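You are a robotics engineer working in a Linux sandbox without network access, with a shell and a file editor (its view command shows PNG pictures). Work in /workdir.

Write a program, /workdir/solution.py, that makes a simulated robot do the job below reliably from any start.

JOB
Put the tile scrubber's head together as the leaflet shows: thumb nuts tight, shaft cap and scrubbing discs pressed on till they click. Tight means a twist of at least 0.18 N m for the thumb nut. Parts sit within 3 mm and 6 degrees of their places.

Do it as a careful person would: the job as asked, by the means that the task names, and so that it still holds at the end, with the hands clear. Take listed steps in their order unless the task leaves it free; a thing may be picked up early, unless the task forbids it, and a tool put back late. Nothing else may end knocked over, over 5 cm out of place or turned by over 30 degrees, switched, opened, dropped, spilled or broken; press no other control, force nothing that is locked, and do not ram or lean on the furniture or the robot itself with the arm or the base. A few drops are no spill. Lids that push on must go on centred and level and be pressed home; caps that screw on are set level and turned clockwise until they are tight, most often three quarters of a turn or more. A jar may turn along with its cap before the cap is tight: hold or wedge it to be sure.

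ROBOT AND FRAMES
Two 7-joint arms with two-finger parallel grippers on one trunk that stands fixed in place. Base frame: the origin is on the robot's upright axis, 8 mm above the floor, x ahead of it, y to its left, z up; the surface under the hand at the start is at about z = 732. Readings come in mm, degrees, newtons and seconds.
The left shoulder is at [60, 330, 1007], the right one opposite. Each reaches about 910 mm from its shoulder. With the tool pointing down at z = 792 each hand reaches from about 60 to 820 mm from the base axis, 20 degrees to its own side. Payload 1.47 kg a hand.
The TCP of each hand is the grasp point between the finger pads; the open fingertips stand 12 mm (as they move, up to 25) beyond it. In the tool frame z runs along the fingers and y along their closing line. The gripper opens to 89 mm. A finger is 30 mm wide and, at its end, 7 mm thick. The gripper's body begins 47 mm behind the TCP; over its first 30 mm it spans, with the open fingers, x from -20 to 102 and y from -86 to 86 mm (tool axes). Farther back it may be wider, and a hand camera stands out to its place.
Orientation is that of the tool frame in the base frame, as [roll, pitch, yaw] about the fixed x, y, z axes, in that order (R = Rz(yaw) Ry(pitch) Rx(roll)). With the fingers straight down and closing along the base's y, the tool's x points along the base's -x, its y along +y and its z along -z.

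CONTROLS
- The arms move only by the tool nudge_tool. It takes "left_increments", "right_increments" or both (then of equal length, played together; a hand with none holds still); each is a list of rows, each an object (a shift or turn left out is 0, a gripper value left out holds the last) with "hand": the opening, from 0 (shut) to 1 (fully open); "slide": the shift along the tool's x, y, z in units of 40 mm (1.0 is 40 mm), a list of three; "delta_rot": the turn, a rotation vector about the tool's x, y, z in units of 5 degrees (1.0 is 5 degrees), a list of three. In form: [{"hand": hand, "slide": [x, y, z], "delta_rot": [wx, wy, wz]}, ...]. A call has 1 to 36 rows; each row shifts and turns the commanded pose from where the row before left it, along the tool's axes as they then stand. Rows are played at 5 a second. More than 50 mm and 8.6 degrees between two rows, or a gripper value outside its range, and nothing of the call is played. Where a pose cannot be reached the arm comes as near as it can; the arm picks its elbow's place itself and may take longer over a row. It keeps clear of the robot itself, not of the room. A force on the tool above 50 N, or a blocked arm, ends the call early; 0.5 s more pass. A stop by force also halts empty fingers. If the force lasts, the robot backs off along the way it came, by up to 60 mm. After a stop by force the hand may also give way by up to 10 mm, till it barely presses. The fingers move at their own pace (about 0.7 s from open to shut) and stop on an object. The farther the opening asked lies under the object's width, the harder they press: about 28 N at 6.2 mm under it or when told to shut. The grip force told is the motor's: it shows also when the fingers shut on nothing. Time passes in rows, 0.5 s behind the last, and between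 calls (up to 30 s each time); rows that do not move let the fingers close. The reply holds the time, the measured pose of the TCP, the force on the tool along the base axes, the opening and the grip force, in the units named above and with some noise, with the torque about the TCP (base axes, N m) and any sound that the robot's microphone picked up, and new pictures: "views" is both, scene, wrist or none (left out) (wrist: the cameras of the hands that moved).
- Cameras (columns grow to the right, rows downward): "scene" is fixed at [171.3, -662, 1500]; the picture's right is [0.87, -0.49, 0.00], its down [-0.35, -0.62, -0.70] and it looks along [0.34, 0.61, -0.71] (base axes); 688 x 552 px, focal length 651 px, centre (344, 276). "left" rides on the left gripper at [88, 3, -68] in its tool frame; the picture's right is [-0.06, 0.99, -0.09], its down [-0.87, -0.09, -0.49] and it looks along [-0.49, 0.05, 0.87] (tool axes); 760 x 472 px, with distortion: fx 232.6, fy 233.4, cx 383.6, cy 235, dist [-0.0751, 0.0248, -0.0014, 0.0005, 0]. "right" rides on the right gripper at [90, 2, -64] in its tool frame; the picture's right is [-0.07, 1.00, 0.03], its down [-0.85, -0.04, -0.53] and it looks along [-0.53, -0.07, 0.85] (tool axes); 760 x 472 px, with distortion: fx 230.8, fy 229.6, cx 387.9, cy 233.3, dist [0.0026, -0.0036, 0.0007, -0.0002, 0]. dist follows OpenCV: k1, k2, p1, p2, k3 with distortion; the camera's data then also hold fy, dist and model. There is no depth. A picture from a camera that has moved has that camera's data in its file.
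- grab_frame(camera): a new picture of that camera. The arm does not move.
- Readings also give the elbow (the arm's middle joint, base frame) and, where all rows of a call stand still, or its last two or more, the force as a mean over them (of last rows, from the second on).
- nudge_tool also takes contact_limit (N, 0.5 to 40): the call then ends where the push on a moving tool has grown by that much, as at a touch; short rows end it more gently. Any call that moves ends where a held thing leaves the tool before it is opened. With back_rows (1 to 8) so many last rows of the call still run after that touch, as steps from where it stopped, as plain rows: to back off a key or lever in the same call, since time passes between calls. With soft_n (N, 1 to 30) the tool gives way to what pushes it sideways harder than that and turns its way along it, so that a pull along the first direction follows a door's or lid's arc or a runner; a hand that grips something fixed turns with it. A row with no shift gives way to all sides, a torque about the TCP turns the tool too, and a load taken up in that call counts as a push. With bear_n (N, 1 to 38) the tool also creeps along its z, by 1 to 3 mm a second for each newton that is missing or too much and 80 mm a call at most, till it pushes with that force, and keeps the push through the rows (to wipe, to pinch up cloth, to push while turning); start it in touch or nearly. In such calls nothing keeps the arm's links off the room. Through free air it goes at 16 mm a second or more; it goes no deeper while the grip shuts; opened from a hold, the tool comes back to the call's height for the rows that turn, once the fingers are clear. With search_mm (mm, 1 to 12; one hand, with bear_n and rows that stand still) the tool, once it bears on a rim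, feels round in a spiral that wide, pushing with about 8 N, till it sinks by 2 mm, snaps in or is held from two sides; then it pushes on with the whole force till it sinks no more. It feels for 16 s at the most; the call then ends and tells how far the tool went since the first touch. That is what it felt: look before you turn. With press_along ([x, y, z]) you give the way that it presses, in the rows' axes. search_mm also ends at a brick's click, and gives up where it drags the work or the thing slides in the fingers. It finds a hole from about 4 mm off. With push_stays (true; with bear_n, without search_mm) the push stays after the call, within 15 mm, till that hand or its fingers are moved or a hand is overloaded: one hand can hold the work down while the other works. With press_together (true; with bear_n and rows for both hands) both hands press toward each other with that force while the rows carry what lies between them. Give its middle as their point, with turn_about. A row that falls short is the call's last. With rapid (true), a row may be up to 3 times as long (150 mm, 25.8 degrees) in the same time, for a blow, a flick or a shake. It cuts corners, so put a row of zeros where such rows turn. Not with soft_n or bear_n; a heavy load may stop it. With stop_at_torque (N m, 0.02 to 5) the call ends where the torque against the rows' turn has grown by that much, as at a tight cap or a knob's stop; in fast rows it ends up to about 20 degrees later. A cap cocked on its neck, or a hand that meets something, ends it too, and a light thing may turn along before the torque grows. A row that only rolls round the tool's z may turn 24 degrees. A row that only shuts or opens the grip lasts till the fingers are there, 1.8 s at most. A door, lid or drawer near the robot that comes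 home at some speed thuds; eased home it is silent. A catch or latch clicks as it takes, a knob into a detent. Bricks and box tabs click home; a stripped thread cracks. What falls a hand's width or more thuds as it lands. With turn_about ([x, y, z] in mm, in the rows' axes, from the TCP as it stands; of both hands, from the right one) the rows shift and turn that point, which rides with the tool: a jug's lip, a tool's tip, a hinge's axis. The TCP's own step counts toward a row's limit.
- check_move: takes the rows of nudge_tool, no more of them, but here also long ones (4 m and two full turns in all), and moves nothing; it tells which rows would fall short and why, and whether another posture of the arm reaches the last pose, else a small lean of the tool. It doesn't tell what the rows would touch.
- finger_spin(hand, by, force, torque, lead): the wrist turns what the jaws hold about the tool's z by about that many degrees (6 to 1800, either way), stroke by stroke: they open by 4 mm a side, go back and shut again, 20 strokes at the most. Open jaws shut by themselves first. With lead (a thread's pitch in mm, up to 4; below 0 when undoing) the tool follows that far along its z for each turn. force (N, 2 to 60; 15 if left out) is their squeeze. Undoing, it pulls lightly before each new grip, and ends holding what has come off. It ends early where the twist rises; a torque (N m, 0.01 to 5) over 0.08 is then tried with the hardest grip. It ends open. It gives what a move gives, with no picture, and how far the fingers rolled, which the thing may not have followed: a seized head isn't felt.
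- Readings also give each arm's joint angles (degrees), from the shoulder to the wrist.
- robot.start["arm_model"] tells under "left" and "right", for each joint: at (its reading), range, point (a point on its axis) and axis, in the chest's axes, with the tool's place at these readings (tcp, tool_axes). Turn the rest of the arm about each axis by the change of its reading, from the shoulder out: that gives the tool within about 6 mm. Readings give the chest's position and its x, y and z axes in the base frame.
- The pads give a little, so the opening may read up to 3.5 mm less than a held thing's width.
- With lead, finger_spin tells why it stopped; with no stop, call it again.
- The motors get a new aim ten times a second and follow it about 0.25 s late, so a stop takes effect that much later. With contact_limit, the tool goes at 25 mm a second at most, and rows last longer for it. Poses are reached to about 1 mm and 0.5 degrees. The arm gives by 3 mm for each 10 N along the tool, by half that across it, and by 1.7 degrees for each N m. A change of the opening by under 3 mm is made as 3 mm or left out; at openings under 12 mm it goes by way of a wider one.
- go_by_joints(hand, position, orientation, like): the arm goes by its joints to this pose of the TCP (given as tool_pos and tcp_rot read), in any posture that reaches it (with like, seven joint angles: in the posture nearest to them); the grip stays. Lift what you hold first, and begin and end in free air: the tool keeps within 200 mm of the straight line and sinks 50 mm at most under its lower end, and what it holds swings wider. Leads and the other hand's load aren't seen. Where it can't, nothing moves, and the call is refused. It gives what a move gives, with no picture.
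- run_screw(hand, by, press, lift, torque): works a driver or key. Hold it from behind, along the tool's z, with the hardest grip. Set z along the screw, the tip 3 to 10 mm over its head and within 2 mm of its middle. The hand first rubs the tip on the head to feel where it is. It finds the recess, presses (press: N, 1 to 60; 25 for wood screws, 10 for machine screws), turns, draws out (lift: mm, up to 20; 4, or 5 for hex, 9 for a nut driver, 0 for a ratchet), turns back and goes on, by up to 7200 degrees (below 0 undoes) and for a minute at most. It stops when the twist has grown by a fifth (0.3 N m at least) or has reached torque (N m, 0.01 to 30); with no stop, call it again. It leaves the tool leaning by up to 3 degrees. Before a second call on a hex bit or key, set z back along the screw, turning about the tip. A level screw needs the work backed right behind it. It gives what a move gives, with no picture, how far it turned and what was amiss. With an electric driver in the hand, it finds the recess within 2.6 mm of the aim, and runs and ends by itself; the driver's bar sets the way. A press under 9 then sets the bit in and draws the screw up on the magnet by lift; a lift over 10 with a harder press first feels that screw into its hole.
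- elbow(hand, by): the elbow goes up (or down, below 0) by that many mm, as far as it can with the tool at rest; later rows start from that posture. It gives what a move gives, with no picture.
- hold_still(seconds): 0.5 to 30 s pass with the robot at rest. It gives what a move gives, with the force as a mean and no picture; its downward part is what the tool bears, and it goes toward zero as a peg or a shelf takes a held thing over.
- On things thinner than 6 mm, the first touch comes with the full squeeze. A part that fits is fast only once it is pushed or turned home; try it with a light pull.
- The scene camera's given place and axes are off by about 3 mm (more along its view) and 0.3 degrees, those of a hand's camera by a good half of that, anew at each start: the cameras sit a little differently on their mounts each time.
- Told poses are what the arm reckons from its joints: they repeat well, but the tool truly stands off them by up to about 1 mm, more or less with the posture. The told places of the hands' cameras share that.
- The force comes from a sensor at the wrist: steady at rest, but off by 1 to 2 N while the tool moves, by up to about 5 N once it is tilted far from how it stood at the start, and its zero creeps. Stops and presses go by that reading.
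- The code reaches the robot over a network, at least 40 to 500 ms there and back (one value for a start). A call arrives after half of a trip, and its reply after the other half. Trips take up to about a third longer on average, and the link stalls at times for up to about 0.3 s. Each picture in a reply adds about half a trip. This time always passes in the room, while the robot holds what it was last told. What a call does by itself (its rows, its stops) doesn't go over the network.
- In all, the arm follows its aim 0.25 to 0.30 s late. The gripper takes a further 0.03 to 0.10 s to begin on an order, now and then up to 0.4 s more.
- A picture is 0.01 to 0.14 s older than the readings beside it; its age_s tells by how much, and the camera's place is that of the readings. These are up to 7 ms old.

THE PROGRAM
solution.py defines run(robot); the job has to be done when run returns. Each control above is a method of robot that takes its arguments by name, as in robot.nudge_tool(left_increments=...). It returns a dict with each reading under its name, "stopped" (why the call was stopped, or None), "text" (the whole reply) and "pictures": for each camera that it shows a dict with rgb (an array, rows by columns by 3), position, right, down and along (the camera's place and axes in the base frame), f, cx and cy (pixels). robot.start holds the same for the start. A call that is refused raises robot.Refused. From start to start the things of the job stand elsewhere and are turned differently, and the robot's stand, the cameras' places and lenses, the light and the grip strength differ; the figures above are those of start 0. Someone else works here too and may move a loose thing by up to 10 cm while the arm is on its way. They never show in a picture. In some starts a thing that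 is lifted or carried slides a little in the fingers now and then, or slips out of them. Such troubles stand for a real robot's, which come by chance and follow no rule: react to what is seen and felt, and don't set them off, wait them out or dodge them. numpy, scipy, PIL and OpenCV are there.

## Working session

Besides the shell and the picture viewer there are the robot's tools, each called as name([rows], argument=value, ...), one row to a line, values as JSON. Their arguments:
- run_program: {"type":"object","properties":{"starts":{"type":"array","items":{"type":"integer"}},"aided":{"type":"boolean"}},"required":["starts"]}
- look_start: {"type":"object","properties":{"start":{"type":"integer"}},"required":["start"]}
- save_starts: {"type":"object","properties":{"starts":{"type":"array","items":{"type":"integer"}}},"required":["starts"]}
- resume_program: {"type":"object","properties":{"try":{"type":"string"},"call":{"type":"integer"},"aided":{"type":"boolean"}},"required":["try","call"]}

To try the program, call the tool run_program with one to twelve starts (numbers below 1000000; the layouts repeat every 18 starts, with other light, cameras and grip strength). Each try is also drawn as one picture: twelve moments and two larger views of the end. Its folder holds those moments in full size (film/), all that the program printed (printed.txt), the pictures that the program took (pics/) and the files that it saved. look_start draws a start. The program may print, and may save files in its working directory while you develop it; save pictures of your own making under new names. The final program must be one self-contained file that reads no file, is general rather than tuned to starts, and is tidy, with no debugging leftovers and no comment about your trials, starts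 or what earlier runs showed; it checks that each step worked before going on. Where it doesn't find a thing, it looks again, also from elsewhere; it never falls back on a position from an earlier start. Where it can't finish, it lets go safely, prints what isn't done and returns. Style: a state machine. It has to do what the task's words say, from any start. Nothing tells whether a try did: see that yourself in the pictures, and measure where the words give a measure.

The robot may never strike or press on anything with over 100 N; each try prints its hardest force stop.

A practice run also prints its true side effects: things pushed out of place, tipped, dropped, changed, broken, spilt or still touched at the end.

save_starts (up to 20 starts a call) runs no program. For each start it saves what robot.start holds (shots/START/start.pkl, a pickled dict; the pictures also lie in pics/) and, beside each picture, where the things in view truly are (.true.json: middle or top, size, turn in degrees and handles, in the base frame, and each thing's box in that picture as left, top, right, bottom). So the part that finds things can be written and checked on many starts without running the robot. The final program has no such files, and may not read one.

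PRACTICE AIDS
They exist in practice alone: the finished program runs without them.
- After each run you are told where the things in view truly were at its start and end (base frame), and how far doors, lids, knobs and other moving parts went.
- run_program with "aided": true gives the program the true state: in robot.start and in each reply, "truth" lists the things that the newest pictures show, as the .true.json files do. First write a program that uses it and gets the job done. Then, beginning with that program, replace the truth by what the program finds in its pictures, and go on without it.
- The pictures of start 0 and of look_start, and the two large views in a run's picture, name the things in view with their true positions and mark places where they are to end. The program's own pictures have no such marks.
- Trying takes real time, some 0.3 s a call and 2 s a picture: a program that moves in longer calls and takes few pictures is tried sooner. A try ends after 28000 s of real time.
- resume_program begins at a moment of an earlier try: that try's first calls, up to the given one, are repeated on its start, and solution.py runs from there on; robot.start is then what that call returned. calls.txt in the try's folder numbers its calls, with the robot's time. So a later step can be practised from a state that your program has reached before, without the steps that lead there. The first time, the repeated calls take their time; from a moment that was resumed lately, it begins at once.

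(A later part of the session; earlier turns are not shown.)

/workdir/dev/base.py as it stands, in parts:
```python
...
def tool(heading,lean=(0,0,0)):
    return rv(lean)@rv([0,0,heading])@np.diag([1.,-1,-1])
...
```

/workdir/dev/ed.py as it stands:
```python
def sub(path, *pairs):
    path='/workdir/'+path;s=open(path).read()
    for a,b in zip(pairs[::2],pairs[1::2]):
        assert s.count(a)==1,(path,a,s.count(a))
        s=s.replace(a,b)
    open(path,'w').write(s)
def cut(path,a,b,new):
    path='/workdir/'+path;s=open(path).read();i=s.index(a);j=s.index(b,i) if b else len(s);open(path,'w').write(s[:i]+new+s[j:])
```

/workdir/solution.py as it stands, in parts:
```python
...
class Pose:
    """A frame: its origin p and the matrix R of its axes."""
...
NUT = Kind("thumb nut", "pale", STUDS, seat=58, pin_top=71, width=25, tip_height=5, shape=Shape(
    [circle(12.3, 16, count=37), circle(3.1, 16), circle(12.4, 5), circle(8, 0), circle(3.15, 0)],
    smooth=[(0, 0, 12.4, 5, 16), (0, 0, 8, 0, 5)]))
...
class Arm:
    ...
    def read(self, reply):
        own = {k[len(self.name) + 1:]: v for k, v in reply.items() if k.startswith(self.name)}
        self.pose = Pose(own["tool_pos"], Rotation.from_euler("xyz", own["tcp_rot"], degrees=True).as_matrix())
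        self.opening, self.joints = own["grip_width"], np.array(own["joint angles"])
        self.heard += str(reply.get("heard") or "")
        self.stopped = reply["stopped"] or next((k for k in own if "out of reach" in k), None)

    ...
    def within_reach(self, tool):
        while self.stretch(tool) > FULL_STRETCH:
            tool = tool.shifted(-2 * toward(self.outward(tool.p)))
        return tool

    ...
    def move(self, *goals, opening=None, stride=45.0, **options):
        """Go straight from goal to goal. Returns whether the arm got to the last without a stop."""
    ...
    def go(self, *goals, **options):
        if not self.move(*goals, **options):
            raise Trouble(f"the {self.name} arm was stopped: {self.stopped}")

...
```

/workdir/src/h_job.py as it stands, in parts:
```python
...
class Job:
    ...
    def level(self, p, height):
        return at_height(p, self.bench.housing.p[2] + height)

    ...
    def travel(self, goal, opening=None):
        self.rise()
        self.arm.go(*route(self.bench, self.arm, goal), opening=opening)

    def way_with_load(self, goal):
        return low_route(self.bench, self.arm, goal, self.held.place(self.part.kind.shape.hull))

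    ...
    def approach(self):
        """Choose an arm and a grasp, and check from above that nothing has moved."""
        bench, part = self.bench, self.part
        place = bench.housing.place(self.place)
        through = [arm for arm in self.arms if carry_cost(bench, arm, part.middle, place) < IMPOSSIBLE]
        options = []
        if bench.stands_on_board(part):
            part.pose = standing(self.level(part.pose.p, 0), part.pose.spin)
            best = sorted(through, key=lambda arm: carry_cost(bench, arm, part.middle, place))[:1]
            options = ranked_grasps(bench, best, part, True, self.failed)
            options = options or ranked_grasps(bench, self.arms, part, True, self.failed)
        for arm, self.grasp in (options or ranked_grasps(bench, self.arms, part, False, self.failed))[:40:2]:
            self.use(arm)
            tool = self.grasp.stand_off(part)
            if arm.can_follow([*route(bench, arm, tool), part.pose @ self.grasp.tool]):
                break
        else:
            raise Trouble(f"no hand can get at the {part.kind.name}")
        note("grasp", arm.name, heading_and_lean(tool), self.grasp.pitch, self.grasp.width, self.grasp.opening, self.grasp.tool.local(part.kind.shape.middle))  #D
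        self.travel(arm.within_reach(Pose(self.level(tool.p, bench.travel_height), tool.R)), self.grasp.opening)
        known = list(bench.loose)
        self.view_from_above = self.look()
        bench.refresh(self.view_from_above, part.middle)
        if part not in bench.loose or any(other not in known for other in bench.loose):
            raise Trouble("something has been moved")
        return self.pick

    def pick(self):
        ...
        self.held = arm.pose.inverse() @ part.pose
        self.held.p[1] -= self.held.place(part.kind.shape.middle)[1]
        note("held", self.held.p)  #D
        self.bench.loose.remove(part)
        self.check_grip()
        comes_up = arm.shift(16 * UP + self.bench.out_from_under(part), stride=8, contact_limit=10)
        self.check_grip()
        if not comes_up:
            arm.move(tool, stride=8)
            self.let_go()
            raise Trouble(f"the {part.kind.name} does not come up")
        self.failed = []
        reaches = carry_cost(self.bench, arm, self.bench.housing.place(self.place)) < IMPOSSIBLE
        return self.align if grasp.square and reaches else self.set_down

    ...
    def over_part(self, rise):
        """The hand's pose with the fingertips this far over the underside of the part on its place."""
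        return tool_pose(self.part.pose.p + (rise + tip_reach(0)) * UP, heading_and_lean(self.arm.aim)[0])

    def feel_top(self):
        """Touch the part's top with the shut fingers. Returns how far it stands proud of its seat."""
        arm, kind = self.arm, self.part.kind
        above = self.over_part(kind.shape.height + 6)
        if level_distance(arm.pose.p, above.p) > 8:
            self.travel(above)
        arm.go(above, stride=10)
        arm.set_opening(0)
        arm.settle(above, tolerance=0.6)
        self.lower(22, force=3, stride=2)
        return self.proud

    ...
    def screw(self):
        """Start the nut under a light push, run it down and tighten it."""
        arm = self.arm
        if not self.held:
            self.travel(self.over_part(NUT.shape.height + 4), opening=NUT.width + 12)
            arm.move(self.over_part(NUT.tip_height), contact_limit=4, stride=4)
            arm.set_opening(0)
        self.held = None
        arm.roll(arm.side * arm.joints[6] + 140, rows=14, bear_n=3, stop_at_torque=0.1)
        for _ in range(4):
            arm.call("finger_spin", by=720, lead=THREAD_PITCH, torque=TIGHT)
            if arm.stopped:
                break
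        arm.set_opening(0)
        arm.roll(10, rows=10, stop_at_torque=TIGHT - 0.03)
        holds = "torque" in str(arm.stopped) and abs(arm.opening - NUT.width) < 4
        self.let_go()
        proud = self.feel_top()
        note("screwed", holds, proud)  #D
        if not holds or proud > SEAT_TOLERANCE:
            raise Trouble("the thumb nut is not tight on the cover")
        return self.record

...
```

```bash
cd /workdir && dev/lg 026_start125 1 75 200 | grep -v "w59.6\|w60.[04]" | cut -c1-190
```

```text
# grasp right (np.float64(50.5395281124319), array([0., 0., 0.])) 0.0 55.6 71.6 [0.   0.   9.06]
2 t1212.6 r n=1 P[438.7,-174.4,915.6] R[102.4] F[0.0,-0.9,-0.4] Tz-0.02 w0.0 
3 t1214.9 r n=7 P[317.6,-157.5,916.1] R[50.8] F[-0.2,-0.5,0.0] Tz-0.01 w71.2 
# STATE pick
5 t1220.4 r n=11 cl=10 P[318.4,-157.7,811.5] R[50.7] F[0.2,-0.2,0.1] Tz-0.01 w71.2 
# close 0.57 [-0.17  0.16  0.  ]
# two views [ 0.06 -0.05  0.  ] free [-0.18 -0.32 -0.64]
7 t1223.3 r n=8 cl=5 P[317.3,-157.2,775.8] R[50.2] F[0.1,-0.7,-0.3] Tz-0.01 w71.2 
8 t1225.1 r n=1 P[317.2,-157.1,776.0] R[50.2] F[0.1,-0.7,-0.2] Tz-0.01 w55.6 
# held [ 0.42  0.05 25.11]
9 t1226.5 r n=2 cl=10 P[317.2,-156.5,791.7] R[50.2] F[0.2,-0.9,0.2] Tz0.0 w53.2 
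10 t1228.4 r n=4 P[319.1,-156.2,786.2] R[50.1] F[-1.1,-2.6,3.3] Tz-0.05 w52.8 { row 4: the force on the tool passed its limit at 70 N (the readings are from after the stop); the commanded po
11 t1229.6 r n=1 P[319.3,-155.9,786.1] R[50.1] F[-0.4,-0.3,-0.1] Tz-0.01 w62.0 
12 t1231.2 r n=4 P[319.3,-156.1,801.6] R[50.1] F[0.2,-0.8,-0.5] Tz-0.02 w62.0 
13 t1233.0 r n=1 P[319.2,-156.2,801.7] R[50.1] F[-0.2,-0.6,0.0] Tz-0.01 w52.8 
# SAGGED 52.8
# STATE align
14 t1236.3 r n=12 P[505.7,-138.8,895.6] R[40.2] F[-0.4,-0.7,-0.6] Tz-0.01 w52.8 
15 t1238.0 r n=5 cl=4 P[504.9,-137.9,871.3] R[40.2] F[-0.3,-0.4,-0.5] Tz0.0 w52.8 
# inhand scrubbing disc 0.36 [-0.   0.4 20. ] 11.22 free 0.42 [-0.63  0.3  22.35] [-0.65  1.95 -0.01]
# STATE set_down
# set down costs [8.39 8.39 8.39]
18 t1243.0 r n=14 P[368.0,-322.0,896.9] R[-0.1] F[0.1,-0.4,-0.5] Tz-0.02 w52.8 
19 t1248.4 r n=22 cl=4 P[367.8,-321.0,801.2] R[0.0] F[-0.8,-0.1,1.3] Tz0.01 w52.8 { row 22: touch}
20 t1249.7 r n=10 cl=2.5 P[367.8,-321.3,801.3] R[0.0] F[-0.5,-0.4,2.1] Tz0.01 w52.8 { row 2: touch}
21 t1250.9 r n=1 P[367.7,-321.3,801.3] R[0.0] F[0.0,-0.7,-0.3] Tz-0.02 w56.8 
22 t1254.6 hold_s r seconds=3 P[367.9,-321.3,801.4] R[0.0] F[-0.5,-0.3,-0.4] Tz-0.02 w56.8 
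23 t1255.9 r n=1 P[367.9,-321.3,801.4] R[0.0] F[-0.1,-0.7,-0.4] Tz-0.01 w71.6 
24 t1257.5 r n=4 P[367.5,-321.6,838.1] R[0.0] F[-0.2,-0.6,-0.6] Tz-0.01 w71.6 
25 t1258.7 r n=2 P[367.5,-321.6,915.7] R[0.0] F[0.0,-0.6,-0.3] Tz-0.02 w71.6 
# hunted 0
# STATE choose
# PART scrubbing disc [ -90.47 -187.4    15.5 ] 0.0 to [42. -0.  0.]
# STATE approach
# grasp costs [1.24 1.24 1.24]
# grasp right (np.float64(3.482425357808404), array([0., 0., 0.])) 0.0 55.6 71.6 [0.   0.   9.06]
37 t1274.3 r n=12 P[367.3,-320.9,915.8] R[3.4] F[-0.2,-0.9,0.0] Tz-0.01 w71.6 
# STATE pick
39 t1279.7 r n=11 cl=10 P[366.8,-321.4,811.4] R[3.4] F[0.2,-0.3,-0.4] Tz-0.01 w71.6 
# close 0.78 [-0.12 -0.2   0.  ]
# two views [0.07 0.11 0.  ] free [-0.17  0.08 -0.37]
41 t1282.7 r n=8 cl=5 P[367.8,-321.2,775.4] R[3.4] F[-0.1,-0.6,-0.1] Tz-0.01 w71.6 
42 t1284.7 r n=1 P[367.4,-321.2,775.3] R[3.4] F[-0.3,-0.3,-0.2] Tz-0.01 w55.6 
# held [-1.   -0.08 24.41]
43 t1286.1 r n=2 cl=10 P[366.9,-321.3,791.3] R[3.4] F[-0.2,-0.5,-0.6] Tz-0.01 w55.6 
44 t1287.7 r n=4 P[367.6,-321.3,775.9] R[3.4] F[-0.1,-0.7,-0.6] Tz0.0 w55.6 
45 t1288.9 r n=1 P[367.6,-321.2,776.0] R[3.4] F[-0.2,-0.7,-0.4] Tz0.0 w61.6 
46 t1290.9 r n=6 P[367.5,-321.1,797.0] R[3.4] F[-0.4,-0.7,-0.1] Tz-0.02 w61.6 
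47 t1292.8 r n=1 P[367.5,-321.1,797.0] R[3.4] F[-0.2,-0.8,-0.2] Tz-0.03 w53.6 
# SAGGED 53.6
# STATE align
48 t1296.4 r n=14 P[505.5,-137.2,895.9] R[43.4] F[-0.2,-0.5,-0.7] Tz-0.02 w53.2 
49 t1298.3 r n=5 cl=4 P[505.9,-137.6,870.5] R[43.3] F[-0.1,-0.6,-0.4] Tz-0.01 w53.2 
# inhand scrubbing disc 0.5 [ 1.06 -0.23 20.  ] 0.54 free 0.72 [-0.08 -0.23 21.9 ] [-0.03  0.5   0.  ]
# STATE set_down
# set down costs [8.39 8.39 8.39]
52 t1303.4 r n=14 P[367.5,-322.5,896.3] R[0.0] F[0.2,-0.7,-0.7] Tz0.0 w53.2 
53 t1308.5 r n=21 cl=4 P[367.3,-322.1,796.7] R[0.0] F[-0.1,-0.5,0.7] Tz-0.01 w53.2 { row 21: touch}
54 t1309.8 r n=10 cl=2.5 P[367.5,-322.1,796.8] R[0.0] F[-0.1,-0.6,-0.2] Tz-0.01 w53.2 { row 2: touch}
55 t1311.2 r n=1 P[368.4,-322.0,796.8] R[0.0] F[-0.2,-0.3,-0.3] Tz-0.01 w57.2 
56 t1314.9 hold_s r seconds=3 P[368.4,-322.0,796.8] R[0.0] F[-0.4,-0.6,-0.5] Tz-0.01 w57.2 
57 t1316.2 r n=1 P[368.4,-322.0,796.8] R[0.0] F[-0.4,-0.4,-0.3] Tz-0.02 w71.2 
58 t1317.8 r n=4 P[367.6,-322.0,833.4] R[0.0] F[-0.2,-0.6,-0.3] Tz-0.01 w71.2 
59 t1319.0 r n=2 P[368.2,-322.3,915.8] R[0.0] F[-0.5,-0.3,-0.6] Tz-0.02 w71.2 
# hunted 0
# STATE choose
# PART scrubbing disc [ -90.57 -187.88   15.5 ] 0.0 to [42. -0.  0.]
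# STATE approach
# grasp costs [1.24 1.24 1.24]
# grasp right (np.float64(0.5621411332093573), array([0., 0., 0.])) 0.0 55.6 71.6 [0.   0.   9.06]
71 t1337.0 r n=12 P[366.4,-322.5,916.3] R[0.4] F[-0.4,-0.5,-0.4] Tz-0.02 w71.2 
# STATE pick
73 t1342.4 r n=11 cl=10 P[366.6,-322.4,812.2] R[0.4] F[-0.2,-0.3,-0.1] Tz-0.02 w71.2 
# close 0.77 [ 0.11 -0.    0.  ]
# two views [-0.13 -0.05  0.  ] free [-0.77 -0.03 -0.97]
75 t1345.4 r n=8 cl=5 P[366.9,-322.9,776.3] R[0.4] F[-0.2,-0.5,-0.3] Tz-0.01 w71.2 
```

```bash
cd /workdir && python3 - <<'P'
exec(open('dev/ed.py').read())
sub('src/h_job.py',
'''    def way_with_load(self''','''    def travel_over(self, goal, opening=None):
        self.travel(self.arm.within_reach(Pose(self.level(goal.p, self.bench.travel_height), goal.R)), opening)

    def way_with_load(self''',
'''        self.travel(arm.within_reach(Pose(self.level(tool.p, bench.travel_height), tool.R)), self.grasp.opening)
''','''        self.travel_over(tool, self.grasp.opening)
''',
'''            arm.move(tool, stride=8)
''','''            arm.move(tool, contact_limit=12, stride=4)
''',
'''            self.travel(above)
        arm.go(above, stride=10)
''','''            self.travel_over(above)
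        arm.go(above, contact_limit=10, stride=10)
''',
'''            self.travel(self.over_part(NUT.shape.height + 4), opening=NUT.width + 12)
            arm.move(self.over_part(NUT.tip_height), contact_limit=4, stride=4)
''','''            above, around = self.over_part(NUT.shape.height + 4), self.over_part(NUT.tip_height)
            self.travel_over(above, opening=NUT.width + 12)
            arm.move(above, around, contact_limit=4, stride=4)
''')
P
dev/mk final; awk 'length>120' solution.py; dev/mk
```

```text
1671 solution.py
1754 solution.py
```

run_program(starts=[136,137,138,139,140,141,142,143,144,145,146,147])

```text
start 136: the program ran to its end; ended at 1088 s after 444 calls; force stops 0; side effects: none; picture: runs/027_start136/film.png
truly, at the start (base frame, mm): brass pinion middle [484.0, -367.0, 770.0], turned 16.0 degrees; gear cover middle [671.0, -350.0, 771.0], turned -157.0 degrees; bronze bush middle [490.0, -95.0, 770.0], turned -152.0 degrees; nylon gear middle [483.0, -266.0, 776.0], turned 0.0 degrees; bronze bush middle [672.0, 206.0, 770.0], turned 42.0 degrees; nylon gear middle [613.0, 142.0, 776.0], turned -20.0 degrees; bronze bush middle [663.0, 316.0, 770.0], turned -97.0 degrees; nylon gear middle [478.0, -190.0, 776.0], turned -141.0 degrees; shaft cap middle [452.0, -81.0, 765.0], turned 6.0 degrees; thumb nut middle [462.0, 287.0, 767.0], turned 36.0 degrees; scrubbing disc middle [584.0, 249.0, 775.0], turned -175.0 degrees; thumb nut middle [420.0, 239.0, 767.0], turned 65.0 degrees; scrubbing disc middle [492.0, 86.0, 775.0], turned 54.0 degrees; thumb nut middle [439.0, 179.0, 767.0], turned -142.0 degrees; scrubbing disc middle [728.0, 144.0, 775.0], turned 122.0 degrees; scrubber housing middle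 [647.0, -49.0, 795.0], turned -84.0 degrees
truly, at the end (base frame, mm): gear cover middle [619.0, -51.0, 825.0], turned -83.0 degrees; nylon gear middle [603.0, -90.0, 813.0], turned 7.0 degrees; thumb nut middle [556.0, -58.0, 825.0], turned 80.0 degrees; scrubbing disc middle [594.0, -18.0, 835.0], turned 105.0 degrees; thumb nut middle [645.0, 7.0, 825.0], turned 120.0 degrees; scrubbing disc middle [661.0, -47.0, 835.0], turned 53.0 degrees; thumb nut middle [657.0, -103.0, 825.0], turned -36.0 degrees; scrubbing disc middle [603.0, -90.0, 835.0], turned 142.0 degrees
approach: something has been moved

start 137: the program ran to its end; ended at 1173 s after 476 calls; force stops 0; side effects: none; picture: runs/027_start137/film.png
truly, at the start (base frame, mm): brass pinion middle [449.0, 58.0, 765.0], turned 163.0 degrees; gear cover middle [637.0, -292.0, 765.0], turned 26.0 degrees; bronze bush middle [562.0, 309.0, 765.0], turned -158.0 degrees; nylon gear middle [637.0, 80.0, 771.0], turned 164.0 degrees; bronze bush middle [472.0, 206.0, 765.0], turned -91.0 degrees; nylon gear middle [561.0, -404.0, 771.0], turned -111.0 degrees; bronze bush middle [765.0, 240.0, 765.0], turned 165.0 degrees; nylon gear middle [492.0, -132.0, 771.0], turned 48.0 degrees; shaft cap middle [532.0, -186.0, 760.0], turned -158.0 degrees; thumb nut middle [589.0, 123.0, 762.0], turned -31.0 degrees; scrubbing disc middle [461.0, -221.0, 769.0], turned -59.0 degrees; thumb nut middle [720.0, 68.0, 762.0], turned -68.0 degrees; scrubbing disc middle [680.0, 253.0, 769.0], turned -75.0 degrees; thumb nut middle [533.0, 239.0, 762.0], turned -103.0 degrees; scrubbing disc middle [754.0, 177.0, 769.0], turned -5.0 degrees; scrubber housing middle [647.0, -60.0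, 789.0], turned -92.0 degrees
truly, at the end (base frame, mm): gear cover middle [620.0, -59.0, 819.0], turned 29.0 degrees; nylon gear middle [662.0, -59.0, 808.0], turned 48.0 degrees; thumb nut middle [651.0, -115.0, 820.0], turned 73.0 degrees; scrubbing disc middle [599.0, -94.0, 829.0], turned 40.0 degrees; thumb nut middle [556.0, -57.0, 820.0], turned -65.0 degrees; scrubbing disc middle [599.0, -21.0, 829.0], turned -115.0 degrees; thumb nut middle [653.0, -4.0, 820.0], turned -51.0 degrees; scrubbing disc middle [662.0, -59.0, 829.0], turned 135.0 degrees
pick: the bush has moved
approach: something has been moved

start 138: the program ran to its end; ended at 1253 s after 487 calls; force stops 0; side effects: none; picture: runs/027_start138/film.png
truly, at the start (base frame, mm): brass pinion middle [604.0, 138.0, 766.0], turned 41.0 degrees; gear cover middle [512.0, -318.0, 766.0], turned 145.0 degrees; bronze bush middle [373.0, 47.0, 766.0], turned -105.0 degrees; nylon gear middle [509.0, 81.0, 772.0], turned 42.0 degrees; bronze bush middle [346.0, 97.0, 766.0], turned -163.0 degrees; nylon gear middle [613.0, 229.0, 772.0], turned 80.0 degrees; bronze bush middle [455.0, 242.0, 766.0], turned 25.0 degrees; nylon gear middle [340.0, -286.0, 772.0], turned -36.0 degrees; shaft cap middle [354.0, -166.0, 761.0], turned -20.0 degrees; thumb nut middle [333.0, 267.0, 754.0], turned -156.0 degrees; scrubbing disc middle [363.0, -434.0, 770.0], turned -82.0 degrees; thumb nut middle [328.0, -24.0, 763.0], turned -2.0 degrees; scrubbing disc middle [329.0, -100.0, 770.0], turned -51.0 degrees; thumb nut middle [509.0, 266.0, 763.0], turned 35.0 degrees; scrubbing disc middle [517.0, 150.0, 770.0], turned 115.0 degrees; scrubber housing middle [519.0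, -92.0, 790.0], turned -94.0 degrees
truly, at the end (base frame, mm): gear cover middle [492.0, -90.0, 820.0], turned 146.0 degrees; nylon gear middle [473.0, -51.0, 809.0], turned 58.0 degrees; thumb nut middle [527.0, -36.0, 821.0], turned -35.0 degrees; scrubbing disc middle [533.0, -93.0, 830.0], turned -53.0 degrees; thumb nut middle [520.0, -147.0, 821.0], turned 103.0 degrees; scrubbing disc middle [468.0, -125.0, 830.0], turned -31.0 degrees; thumb nut middle [428.0, -85.0, 821.0], turned 69.0 degrees; scrubbing disc middle [473.0, -51.0, 830.0], turned 16.0 degrees; scrubber housing middle [518.0, -91.0, 790.0], turned -94.0 degrees; tile scrubber board middle [478.0, -89.0, 765.0], turned -94.0 degrees
pick: the scrubbing disc has moved
approach: something has been moved

start 139: the program ran to its end; ended at 1307 s after 544 calls; force stops 0; side effects: none; picture: runs/027_start139/film.png
truly, at the start (base frame, mm): brass pinion middle [442.0, 375.0, 754.0], turned 152.0 degrees; gear cover middle [647.0, -156.0, 754.0], turned 106.0 degrees; bronze bush middle [575.0, 394.0, 754.0], turned 73.0 degrees; nylon gear middle [584.0, 298.0, 760.0], turned 146.0 degrees; bronze bush middle [661.0, 400.0, 754.0], turned 50.0 degrees; nylon gear middle [528.0, 247.0, 760.0], turned -62.0 degrees; bronze bush middle [728.0, 264.0, 754.0], turned 118.0 degrees; nylon gear middle [700.0, 464.0, 760.0], turned 154.0 degrees; shaft cap middle [635.0, 470.0, 749.0], turned 87.0 degrees; thumb nut middle [593.0, 473.0, 751.0], turned -129.0 degrees; scrubbing disc middle [430.0, -1.0, 754.0], turned -39.0 degrees; thumb nut middle [505.0, 421.0, 751.0], turned 166.0 degrees; scrubbing disc middle [439.0, 110.0, 758.0], turned -48.0 degrees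; thumb nut middle [415.0, 233.0, 741.0], turned 72.0 degrees; scrubbing disc middle [484.0, -257.0, 758.0], turned -72.0 degrees; scrubber housing middle [638.0, 107.0, 778.0], turned -86.0 degrees
truly, at the end (base frame, mm): gear cover middle [609.0, 106.0, 808.0], turned 153.0 degrees; nylon gear middle [651.0, 108.0, 797.0], turned 127.0 degrees; thumb nut middle [638.0, 163.0, 809.0], turned -68.0 degrees; scrubbing disc middle [651.0, 108.0, 818.0], turned -21.0 degrees; thumb nut middle [546.0, 102.0, 809.0], turned -142.0 degrees; scrubbing disc middle [586.0, 141.0, 818.0], turned -87.0 degrees; thumb nut middle [644.0, 52.0, 809.0], turned -148.0 degrees; scrubbing disc middle [590.0, 68.0, 818.0], turned -33.0 degrees
align: the left arm was stopped: stopped in row 18 (left hand): the held thing left the tool; the commanded pose is now the measured one

start 140: the program ran to its end; ended at 1410 s after 511 calls; force stops 0; side effects: none; picture: runs/027_start140/film.png
truly, at the start (base frame, mm): brass pinion middle [303.0, 62.0, 771.0], turned -178.0 degrees; gear cover middle [450.0, -168.0, 772.0], turned 161.0 degrees; bronze bush middle [475.0, 287.0, 771.0], turned -73.0 degrees; nylon gear middle [265.0, -260.0, 777.0], turned -156.0 degrees; bronze bush middle [353.0, 475.0, 757.0], turned -26.0 degrees; nylon gear middle [473.0, 430.0, 777.0], turned -57.0 degrees; bronze bush middle [424.0, 184.0, 771.0], turned -95.0 degrees; nylon gear middle [601.0, 321.0, 773.0], turned 13.0 degrees; shaft cap middle [358.0, -108.0, 766.0], turned -18.0 degrees; thumb nut middle [278.0, 431.0, 768.0], turned 157.0 degrees; scrubbing disc middle [290.0, -8.0, 776.0], turned -67.0 degrees; thumb nut middle [370.0, 242.0, 768.0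], turned 114.0 degrees; scrubbing disc middle [265.0, -125.0, 776.0], turned 98.0 degrees; thumb nut middle [386.0, 437.0, 768.0], turned -27.0 degrees; scrubbing disc middle [301.0, 262.0, 776.0], turned -145.0 degrees; scrubber housing middle [460.0, 58.0, 796.0], turned -91.0 degrees
truly, at the end (base frame, mm): gear cover middle [433.0, 59.0, 826.0], turned 148.0 degrees; nylon gear middle [474.0, 58.0, 814.0], turned -98.0 degrees; thumb nut middle [463.0, 2.0, 826.0], turned -81.0 degrees; scrubbing disc middle [412.0, 96.0, 836.0], turned -7.0 degrees; thumb nut middle [368.0, 60.0, 826.0], turned 158.0 degrees; scrubbing disc middle [410.0, 23.0, 836.0], turned 148.0 degrees; thumb nut middle [466.0, 113.0, 826.0], turned 30.0 degrees; scrubbing disc middle [474.0, 58.0, 836.0], turned -175.0 degrees; scrubber housing middle [459.0, 58.0, 796.0], turned -91.0 degrees

start 141: the program ran to its end; ended at 1112 s after 464 calls; force stops 0; side effects: none; picture: runs/027_start141/film.png
truly, at the start (base frame, mm): brass pinion middle [315.0, -24.0, 771.0], turned 65.0 degrees; gear cover middle [514.0, -320.0, 772.0], turned -11.0 degrees; bronze bush middle [385.0, 288.0, 771.0], turned 87.0 degrees; nylon gear middle [454.0, 135.0, 777.0], turned 20.0 degrees; bronze bush middle [306.0, 257.0, 771.0], turned 77.0 degrees; nylon gear middle [349.0, -137.0, 777.0], turned -172.0 degrees; bronze bush middle [581.0, 298.0, 771.0], turned -93.0 degrees; nylon gear middle [483.0, 330.0, 777.0], turned -56.0 degrees; shaft cap middle [574.0, 99.0, 766.0], turned -105.0 degrees; thumb nut middle [286.0, 38.0, 760.0], turned -130.0 degrees; scrubbing disc middle [333.0, -307.0, 776.0], turned 8.0 degrees; thumb nut middle [472.0,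 189.0, 768.0], turned -128.0 degrees; scrubbing disc middle [562.0, 183.0, 776.0], turned 82.0 degrees; thumb nut middle [314.0, 115.0, 768.0], turned -58.0 degrees; scrubbing disc middle [299.0, -392.0, 776.0], turned -32.0 degrees; scrubber housing middle [495.0, -37.0, 796.0], turned -92.0 degrees
truly, at the end (base frame, mm): gear cover middle [469.0, -35.0, 826.0], turned 27.0 degrees; nylon gear middle [509.0, -37.0, 814.0], turned -2.0 degrees; nylon gear middle [448.0, 2.0, 814.0], turned -95.0 degrees; thumb nut middle [498.0, -92.0, 826.0], turned -108.0 degrees; scrubbing disc middle [445.0, -72.0, 836.0], turned 78.0 degrees; thumb nut middle [502.0, 19.0, 826.0], turned -85.0 degrees; scrubbing disc middle [448.0, 2.0, 836.0], turned 22.0 degrees; thumb nut middle [404.0, -33.0, 826.0], turned -24.0 degrees; scrubbing disc middle [509.0, -37.0, 836.0], turned -72.0 degrees
truly, parts that move: teal card box right side turns from 90 (shut) to 0 (open) degrees: 0 at the start, 0 to 0 on the way, 0 at the end; teal card box right lid wing turns from 90 (shut) to 0 (open) degrees: 0 at the start, 0 to 0 on the way, 0 at the end

start 142: the program ran to its end; ended at 1469 s after 560 calls; force stops 0; side effects: none; picture: runs/027_start142/film.png
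truly, at the start (base frame, mm): brass pinion middle [467.0, 129.0, 759.0], turned -43.0 degrees; gear cover middle [590.0, -395.0, 760.0], turned 44.0 degrees; bronze bush middle [413.0, 61.0, 752.0], turned 84.0 degrees; nylon gear middle [458.0, -394.0, 765.0], turned 168.0 degrees; bronze bush middle [471.0, 28.0, 759.0], turned -179.0 degrees; nylon gear middle [701.0, 1.0, 765.0], turned 147.0 degrees; bronze bush middle [504.0, 7.0, 759.0], turned 45.0 degrees; nylon gear middle [599.0, 171.0, 765.0], turned 126.0 degrees; shaft cap middle [408.0, -27.0, 742.0], turned -150.0 degrees; thumb nut middle [433.0, -227.0, 756.0], turned -138.0 degrees; scrubbing disc middle [456.0, -280.0, 764.0], turned 62.0 degrees; thumb nut middle [718.0, 124.0, 756.0], turned -108.0 degrees; scrubbing disc middle [593.0, -37.0, 764.0], turned -156.0 degrees; thumb nut middle [502.0, 203.0, 756.0], turned -83.0 degrees; scrubbing disc middle [348.0, -542.0, 760.0], turned -92.0 degrees; scrubber housing middle [603.0, -187.0, 784.0], turned -96.0 degrees
truly, at the end (base frame, mm): gear cover middle [577.0, -183.0, 814.0], turned 25.0 degrees; nylon gear middle [551.0, -218.0, 802.0], turned -167.0 degrees; nylon gear middle [618.0, -188.0, 802.0], turned 179.0 degrees; nylon gear middle [559.0, -146.0, 802.0], turned 106.0 degrees; thumb nut middle [603.0, -242.0, 814.0], turned -134.0 degrees; scrubbing disc middle [559.0, -146.0, 824.0], turned 132.0 degrees; thumb nut middle [513.0, -178.0, 814.0], turned -116.0 degrees; scrubbing disc middle [551.0, -218.0, 824.0], turned -176.0 degrees; thumb nut middle [614.0, -132.0, 814.0], turned 21.0 degrees; scrubbing disc middle [618.0, -188.0, 824.0], turned -75.0 degrees; scrubber housing middle [603.0, -187.0, 784.0], turned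 -96.0 degrees; tile scrubber board middle [561.0, -182.0, 759.0], turned -96.0 degrees

start 143: the program ran to its end; ended at 1331 s after 555 calls; force stops 0; side effects: none; picture: runs/027_start143/film.png
truly, at the start (base frame, mm): brass pinion middle [607.0, 41.0, 762.0], turned 27.0 degrees; gear cover middle [527.0, -409.0, 762.0], turned -47.0 degrees; bronze bush middle [478.0, 54.0, 762.0], turned 174.0 degrees; nylon gear middle [486.0, -5.0, 768.0], turned 103.0 degrees; bronze bush middle [489.0, 138.0, 762.0], turned -177.0 degrees; nylon gear middle [309.0, -383.0, 768.0], turned -145.0 degrees; bronze bush middle [343.0, 88.0, 762.0], turned 55.0 degrees; nylon gear middle [380.0, 211.0, 768.0], turned 26.0 degrees; shaft cap middle [313.0, -104.0, 757.0], turned 154.0 degrees; thumb nut middle [289.0, 169.0, 751.0], turned -150.0 degrees; scrubbing disc middle [318.0, -157.0, 766.0], turned 126.0 degrees; thumb nut middle [338.0, 37.0, 759.0], turned -118.0 degrees; scrubbing disc middle [519.0, 234.0, 766.0], turned 91.0 degrees; thumb nut middle [441.0, 268.0, 751.0], turned 3.0 degrees; scrubbing disc middle [296.0, -521.0, 766.0], turned -47.0 degrees; scrubber housing middle [491.0, -137.0, 786.0], turned -92.0 degrees
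truly, at the end (base frame, mm): gear cover middle [465.0, -135.0, 816.0], turned 28.0 degrees; nylon gear middle [445.0, -98.0, 805.0], turned -16.0 degrees; thumb nut middle [400.0, -133.0, 817.0], turned 115.0 degrees; scrubbing disc middle [443.0, -171.0, 826.0], turned -4.0 degrees; thumb nut middle [494.0, -192.0, 817.0], turned -16.0 degrees; scrubbing disc middle [445.0, -98.0, 826.0], turned 52.0 degrees; thumb nut middle [499.0, -82.0, 817.0], turned -122.0 degrees; scrubbing disc middle [506.0, -137.0, 826.0], turned -17.0 degrees; scrubber housing middle [491.0, -137.0, 786.0], turned -92.0 degrees; tile scrubber board middle [450.0, -136.0, 761.0], turned -92.0 degrees
truly, parts that move: teal card box right front ear turns from 90 (shut) to 0 (open) degrees: -0 at the start, -0 to -0 on the way, -0 at the end; teal card box right side turns from 90 (shut) to 0 (open) degrees: 0 at the start, 0 to 0 on the way, 0 at the end

start 144: the program ran to its end; ended at 1096 s after 428 calls; force stops 0; side effects: none; picture: runs/027_start144/film.png
truly, at the start (base frame, mm): brass pinion middle [395.0, 279.0, 755.0], turned 0.0 degrees; gear cover middle [579.0, -208.0, 756.0], turned 81.0 degrees; bronze bush middle [438.0, 323.0, 755.0], turned 176.0 degrees; nylon gear middle [457.0, -240.0, 761.0], turned 87.0 degrees; bronze bush middle [640.0, 296.0, 755.0], turned 140.0 degrees; nylon gear middle [623.0, 213.0, 761.0], turned -133.0 degrees; bronze bush middle [478.0, 348.0, 755.0], turned 34.0 degrees; nylon gear middle [385.0, -131.0, 761.0], turned -179.0 degrees; shaft cap middle [401.0, -198.0, 750.0], turned -70.0 degrees; thumb nut middle [406.0, 200.0, 752.0], turned 73.0 degrees; scrubbing disc middle [562.0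, 326.0, 760.0], turned -84.0 degrees; thumb nut middle [522.0, 232.0, 752.0], turned -156.0 degrees; scrubbing disc middle [392.0, -33.0, 760.0], turned -101.0 degrees; thumb nut middle [586.0, 145.0, 752.0], turned 126.0 degrees; scrubbing disc middle [459.0, -390.0, 760.0], turned -154.0 degrees; scrubber housing middle [563.0, -4.0, 780.0], turned -85.0 degrees
truly, at the end (base frame, mm): gear cover middle [536.0, -5.0, 810.0], turned 153.0 degrees; nylon gear middle [512.0, 30.0, 798.0], turned -160.0 degrees; thumb nut middle [571.0, -58.0, 810.0], turned 118.0 degrees; scrubbing disc middle [512.0, 30.0, 820.0], turned -125.0 degrees; thumb nut middle [564.0, 52.0, 810.0], turned -106.0 degrees; scrubbing disc middle [517.0, -43.0, 820.0], turned -150.0 degrees; thumb nut middle [472.0, -10.0, 810.0], turned 159.0 degrees; scrubbing disc middle [577.0, -3.0, 820.0], turned 175.0 degrees

start 145: the program ran to its end; ended at 1226 s after 496 calls; force stops 0; side effects: none; picture: runs/027_start145/film.png
truly, at the start (base frame, mm): brass pinion middle [343.0, 329.0, 768.0], turned -149.0 degrees; gear cover middle [585.0, -322.0, 769.0], turned -56.0 degrees; bronze bush middle [564.0, -133.0, 768.0], turned 29.0 degrees; nylon gear middle [463.0, 250.0, 774.0], turned -151.0 degrees; bronze bush middle [368.0, 164.0, 768.0], turned -134.0 degrees; nylon gear middle [310.0, 73.0, 771.0], turned 165.0 degrees; bronze bush middle [482.0, 184.0, 768.0], turned -49.0 degrees; nylon gear middle [403.0, -270.0, 774.0], turned 85.0 degrees; shaft cap middle [551.0, 270.0, 763.0], turned 169.0 degrees; thumb nut middle [568.0, 299.0, 765.0], turned 115.0 degrees; scrubbing disc middle [476.0, 332.0, 773.0], turned 64.0 degrees; thumb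 nut middle [495.0, 128.0, 765.0], turned 120.0 degrees; scrubbing disc middle [355.0, -80.0, 773.0], turned 31.0 degrees; thumb nut middle [365.0, 211.0, 765.0], turned 0.0 degrees; scrubbing disc middle [362.0, -169.0, 773.0], turned -34.0 degrees; scrubber housing middle [531.0, -30.0, 793.0], turned -86.0 degrees
truly, at the end (base frame, mm): gear cover middle [505.0, -31.0, 823.0], turned -86.0 degrees; nylon gear middle [545.0, -29.0, 811.0], turned -174.0 degrees; nylon gear middle [480.0, 4.0, 811.0], turned 152.0 degrees; thumb nut middle [532.0, 26.0, 823.0], turned 167.0 degrees; scrubbing disc middle [480.0, 4.0, 833.0], turned 3.0 degrees; thumb nut middle [540.0, -84.0, 823.0], turned -78.0 degrees; scrubbing disc middle [545.0, -29.0, 833.0], turned -49.0 degrees; thumb nut middle [440.0, -36.0, 823.0], turned 44.0 degrees; scrubbing disc middle [486.0, -69.0, 833.0], turned -105.0 degrees
pick: the cover has moved
approach: something has been moved

start 146: the program ran to its end; ended at 1150 s after 455 calls; force stops 0; side effects: none; picture: runs/027_start146/film.png
truly, at the start (base frame, mm): brass pinion middle [394.0, 35.0, 760.0], turned -55.0 degrees; gear cover middle [645.0, -114.0, 760.0], turned 61.0 degrees; bronze bush middle [436.0, 379.0, 760.0], turned -65.0 degrees; nylon gear middle [399.0, -25.0, 766.0], turned -179.0 degrees; bronze bush middle [479.0, 415.0, 760.0], turned 105.0 degrees; nylon gear middle [416.0, -141.0, 766.0], turned -25.0 degrees; bronze bush middle [397.0, 421.0, 760.0], turned 36.0 degrees; nylon gear middle [411.0, 106.0, 766.0], turned -55.0 degrees; shaft cap middle [394.0, 201.0, 755.0], turned 62.0 degrees; thumb nut middle [441.0, 443.0, 757.0], turned 135.0 degrees; scrubbing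 disc middle [554.0, 312.0, 764.0], turned -179.0 degrees; thumb nut middle [594.0, 457.0, 757.0], turned -132.0 degrees; scrubbing disc middle [628.0, 398.0, 764.0], turned -152.0 degrees; thumb nut middle [418.0, 320.0, 757.0], turned 6.0 degrees; scrubbing disc middle [667.0, 248.0, 764.0], turned -163.0 degrees; scrubber housing middle [589.0, 74.0, 784.0], turned -87.0 degrees
truly, at the end (base frame, mm): gear cover middle [563.0, 73.0, 814.0], turned 33.0 degrees; nylon gear middle [604.0, 75.0, 803.0], turned -161.0 degrees; thumb nut middle [592.0, 130.0, 815.0], turned -162.0 degrees; scrubbing disc middle [541.0, 108.0, 824.0], turned 81.0 degrees; thumb nut middle [598.0, 19.0, 815.0], turned -171.0 degrees; scrubbing disc middle [604.0, 75.0, 824.0], turned -162.0 degrees; thumb nut middle [499.0, 69.0, 815.0], turned 62.0 degrees; scrubbing disc middle [544.0, 35.0, 824.0], turned 177.0 degrees

start 147: the program ran to its end; ended at 1213 s after 469 calls; force stops 0; side effects: none; picture: runs/027_start147/film.png
truly, at the start (base frame, mm): brass pinion middle [500.0, 370.0, 768.0], turned 1.0 degrees; gear cover middle [701.0, -266.0, 769.0], turned 63.0 degrees; bronze bush middle [464.0, 308.0, 768.0], turned -31.0 degrees; nylon gear middle [508.0, -400.0, 774.0], turned -57.0 degrees; bronze bush middle [686.0, 146.0, 768.0], turned 7.0 degrees; nylon gear middle [542.0, -236.0, 774.0], turned -6.0 degrees; bronze bush middle [656.0, 244.0, 768.0], turned -113.0 degrees; nylon gear middle [636.0, 335.0, 774.0], turned -154.0 degrees; shaft cap middle [698.0, -115.0, 763.0], turned -34.0 degrees; thumb nut middle [721.0, 262.0, 765.0], turned 172.0 degrees; scrubbing disc middle [478.0, -82.0, 773.0], turned 151.0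 degrees; thumb nut middle [450.0, 139.0, 765.0], turned 165.0 degrees; scrubbing disc middle [458.0, 10.0, 773.0], turned 84.0 degrees; thumb nut middle [424.0, 352.0, 765.0], turned 125.0 degrees; scrubbing disc middle [582.0, 177.0, 773.0], turned 14.0 degrees; scrubber housing middle [644.0, -2.0, 793.0], turned -84.0 degrees
truly, at the end (base frame, mm): gear cover middle [618.0, -4.0, 823.0], turned 35.0 degrees; nylon gear middle [660.0, 0.0, 811.0], turned 14.0 degrees; thumb nut middle [644.0, 54.0, 823.0], turned -90.0 degrees; scrubbing disc middle [599.0, -42.0, 833.0], turned 171.0 degrees; thumb nut middle [654.0, -56.0, 823.0], turned -90.0 degrees; scrubbing disc middle [592.0, 31.0, 833.0], turned 144.0 degrees; thumb nut middle [554.0, -10.0, 823.0], turned 179.0 degrees; scrubbing disc middle [660.0, 0.0, 833.0], turned -17.0 degrees
pick: the pinion has moved
approach: something has been moved
align: the left arm was stopped: stopped in row 13 (left hand): the held thing left the tool; the commanded pose is now the measured one
```

```bash
cd /workdir && dev/sum 027 && cat dev/forces.py | head -30; python3 dev/forces.py 027 2>&1 | tail -20
```

```text
027_start136: P@26(1.9,0.2) N-0.1 N-0.1 N0.6 P@20(1.4,0.0) P@26(1.8,0.2) P@26(1.4,0.0) seated 8 min 0.56 dz -1.2 searches 2 setdowns 0
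027_start137: P@26(1.8,0.1) N-0.1 N0.2 N0.1 P@20(1.5,0.2) P@26(1.3,-0.0) P@20(1.3,0.1) seated 8 min 0.58 dz -0.9 searches 0 setdowns 1
027_start138: P@20(0.7,-0.6) N-1.1 N0.4 N0.4 P@32(0.5,-1.1) P@20(0.2,-1.1) P@26(1.7,0.3) seated 8 min 0.40 dz -1.2 searches 3 setdowns 1
027_start139: P@26(1.9,0.1) N0.4 N0.4 N0.5 P@32(2.0,-0.0) P@26(1.9,0.5) P@26(1.7,0.3) seated 8 min 0.56 dz 1.0 searches 3 setdowns 2
027_start140: P@26(1.7,-0.1) N-0.2 N-0.4 N-0.1 P@32(1.4,0.0) P@32(1.1,-0.2) P@32(1.0,-0.4) seated 8 min 0.45 dz 1.0 searches 2 setdowns 2
027_start141: P@26(1.6,0.2) N0.3 N0.0 N0.4 P@26(1.6,0.1) P@26(1.5,0.8) P@26(1.7,0.1) seated 8 min 0.50 dz -1.0 searches 0 setdowns 1
027_start142: P@12(0.3,0.1) N-0.2 N-0.3 N0.1 P@26(1.2,-0.2) P@26(1.1,-0.3) P@26(1.1,-0.2) seated 8 min 0.48 dz -0.9 searches 0 setdowns 4
027_start143: P@20(1.9,0.4) N0.4 N0.4 N0.5 P@32(1.6,0.1) P@20(1.5,0.3) P@20(2.0,0.7) seated 8 min 0.43 dz -0.6 searches 0 setdowns 3
027_start144: P@20(2.1,0.8) N0.8 N0.7 N0.6 P@20(1.9,0.8) P@26(2.1,0.6) P@26(2.1,0.6) seated 8 min 0.50 dz 1.0 searches 2 setdowns 0
027_start145: P@26(1.7,-0.9) N0.1 N-0.1 N0.1 P@20(2.0,0.6) P@20(1.2,-0.0) P@26(2.0,0.7) seated 8 min 0.52 dz -0.7 searches 0 setdowns 1
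027_start146: P@26(2.1,-0.2) N1.0 N0.8 N0.6 P@32(2.1,0.6) P@20(2.2,0.9) P@32(2.1,0.6) seated 8 min 0.49 dz -0.8 searches 0 setdowns 0
027_start147: P@26(1.4,-0.2) N0.1 N-0.2 N0.0 P@20(1.1,-0.1) P@26(1.5,-0.2) P@20(1.4,0.0) seated 8 min 0.55 dz -0.8 searches 0 setdowns 0
import re,sys,glob,numpy as np
for r in sys.argv[1:]:
  for d in sorted(glob.glob(f'/workdir/runs/{r}_start*')):
    st=''
    for l in open(d+'/log.txt'):
        if l.startswith('# STATE'): st=l.split()[2]
        m=re.search(r'F\[([^]]*)\].*\|J(\[[^]]*\]) T\[([^]]*)\]',l)
        if m and st not in('press','screw','insert'):
            F=np.array(eval(m[1]));
            if np.linalg.norm(F)>8.5: print(d[-11:],st,l.split()[0],F,m[2],m[3],re.search(r'R\[[^]]*\]',l)[0],'cl' if 'contact_limit' in l else '')
27_start142 pick 462 [-2.5  1.9  8.7] [16,-6,-51,163,39,5,-67] 0.1,0.02,0.04 R[-180.0,-18.0,-6.7] 
```

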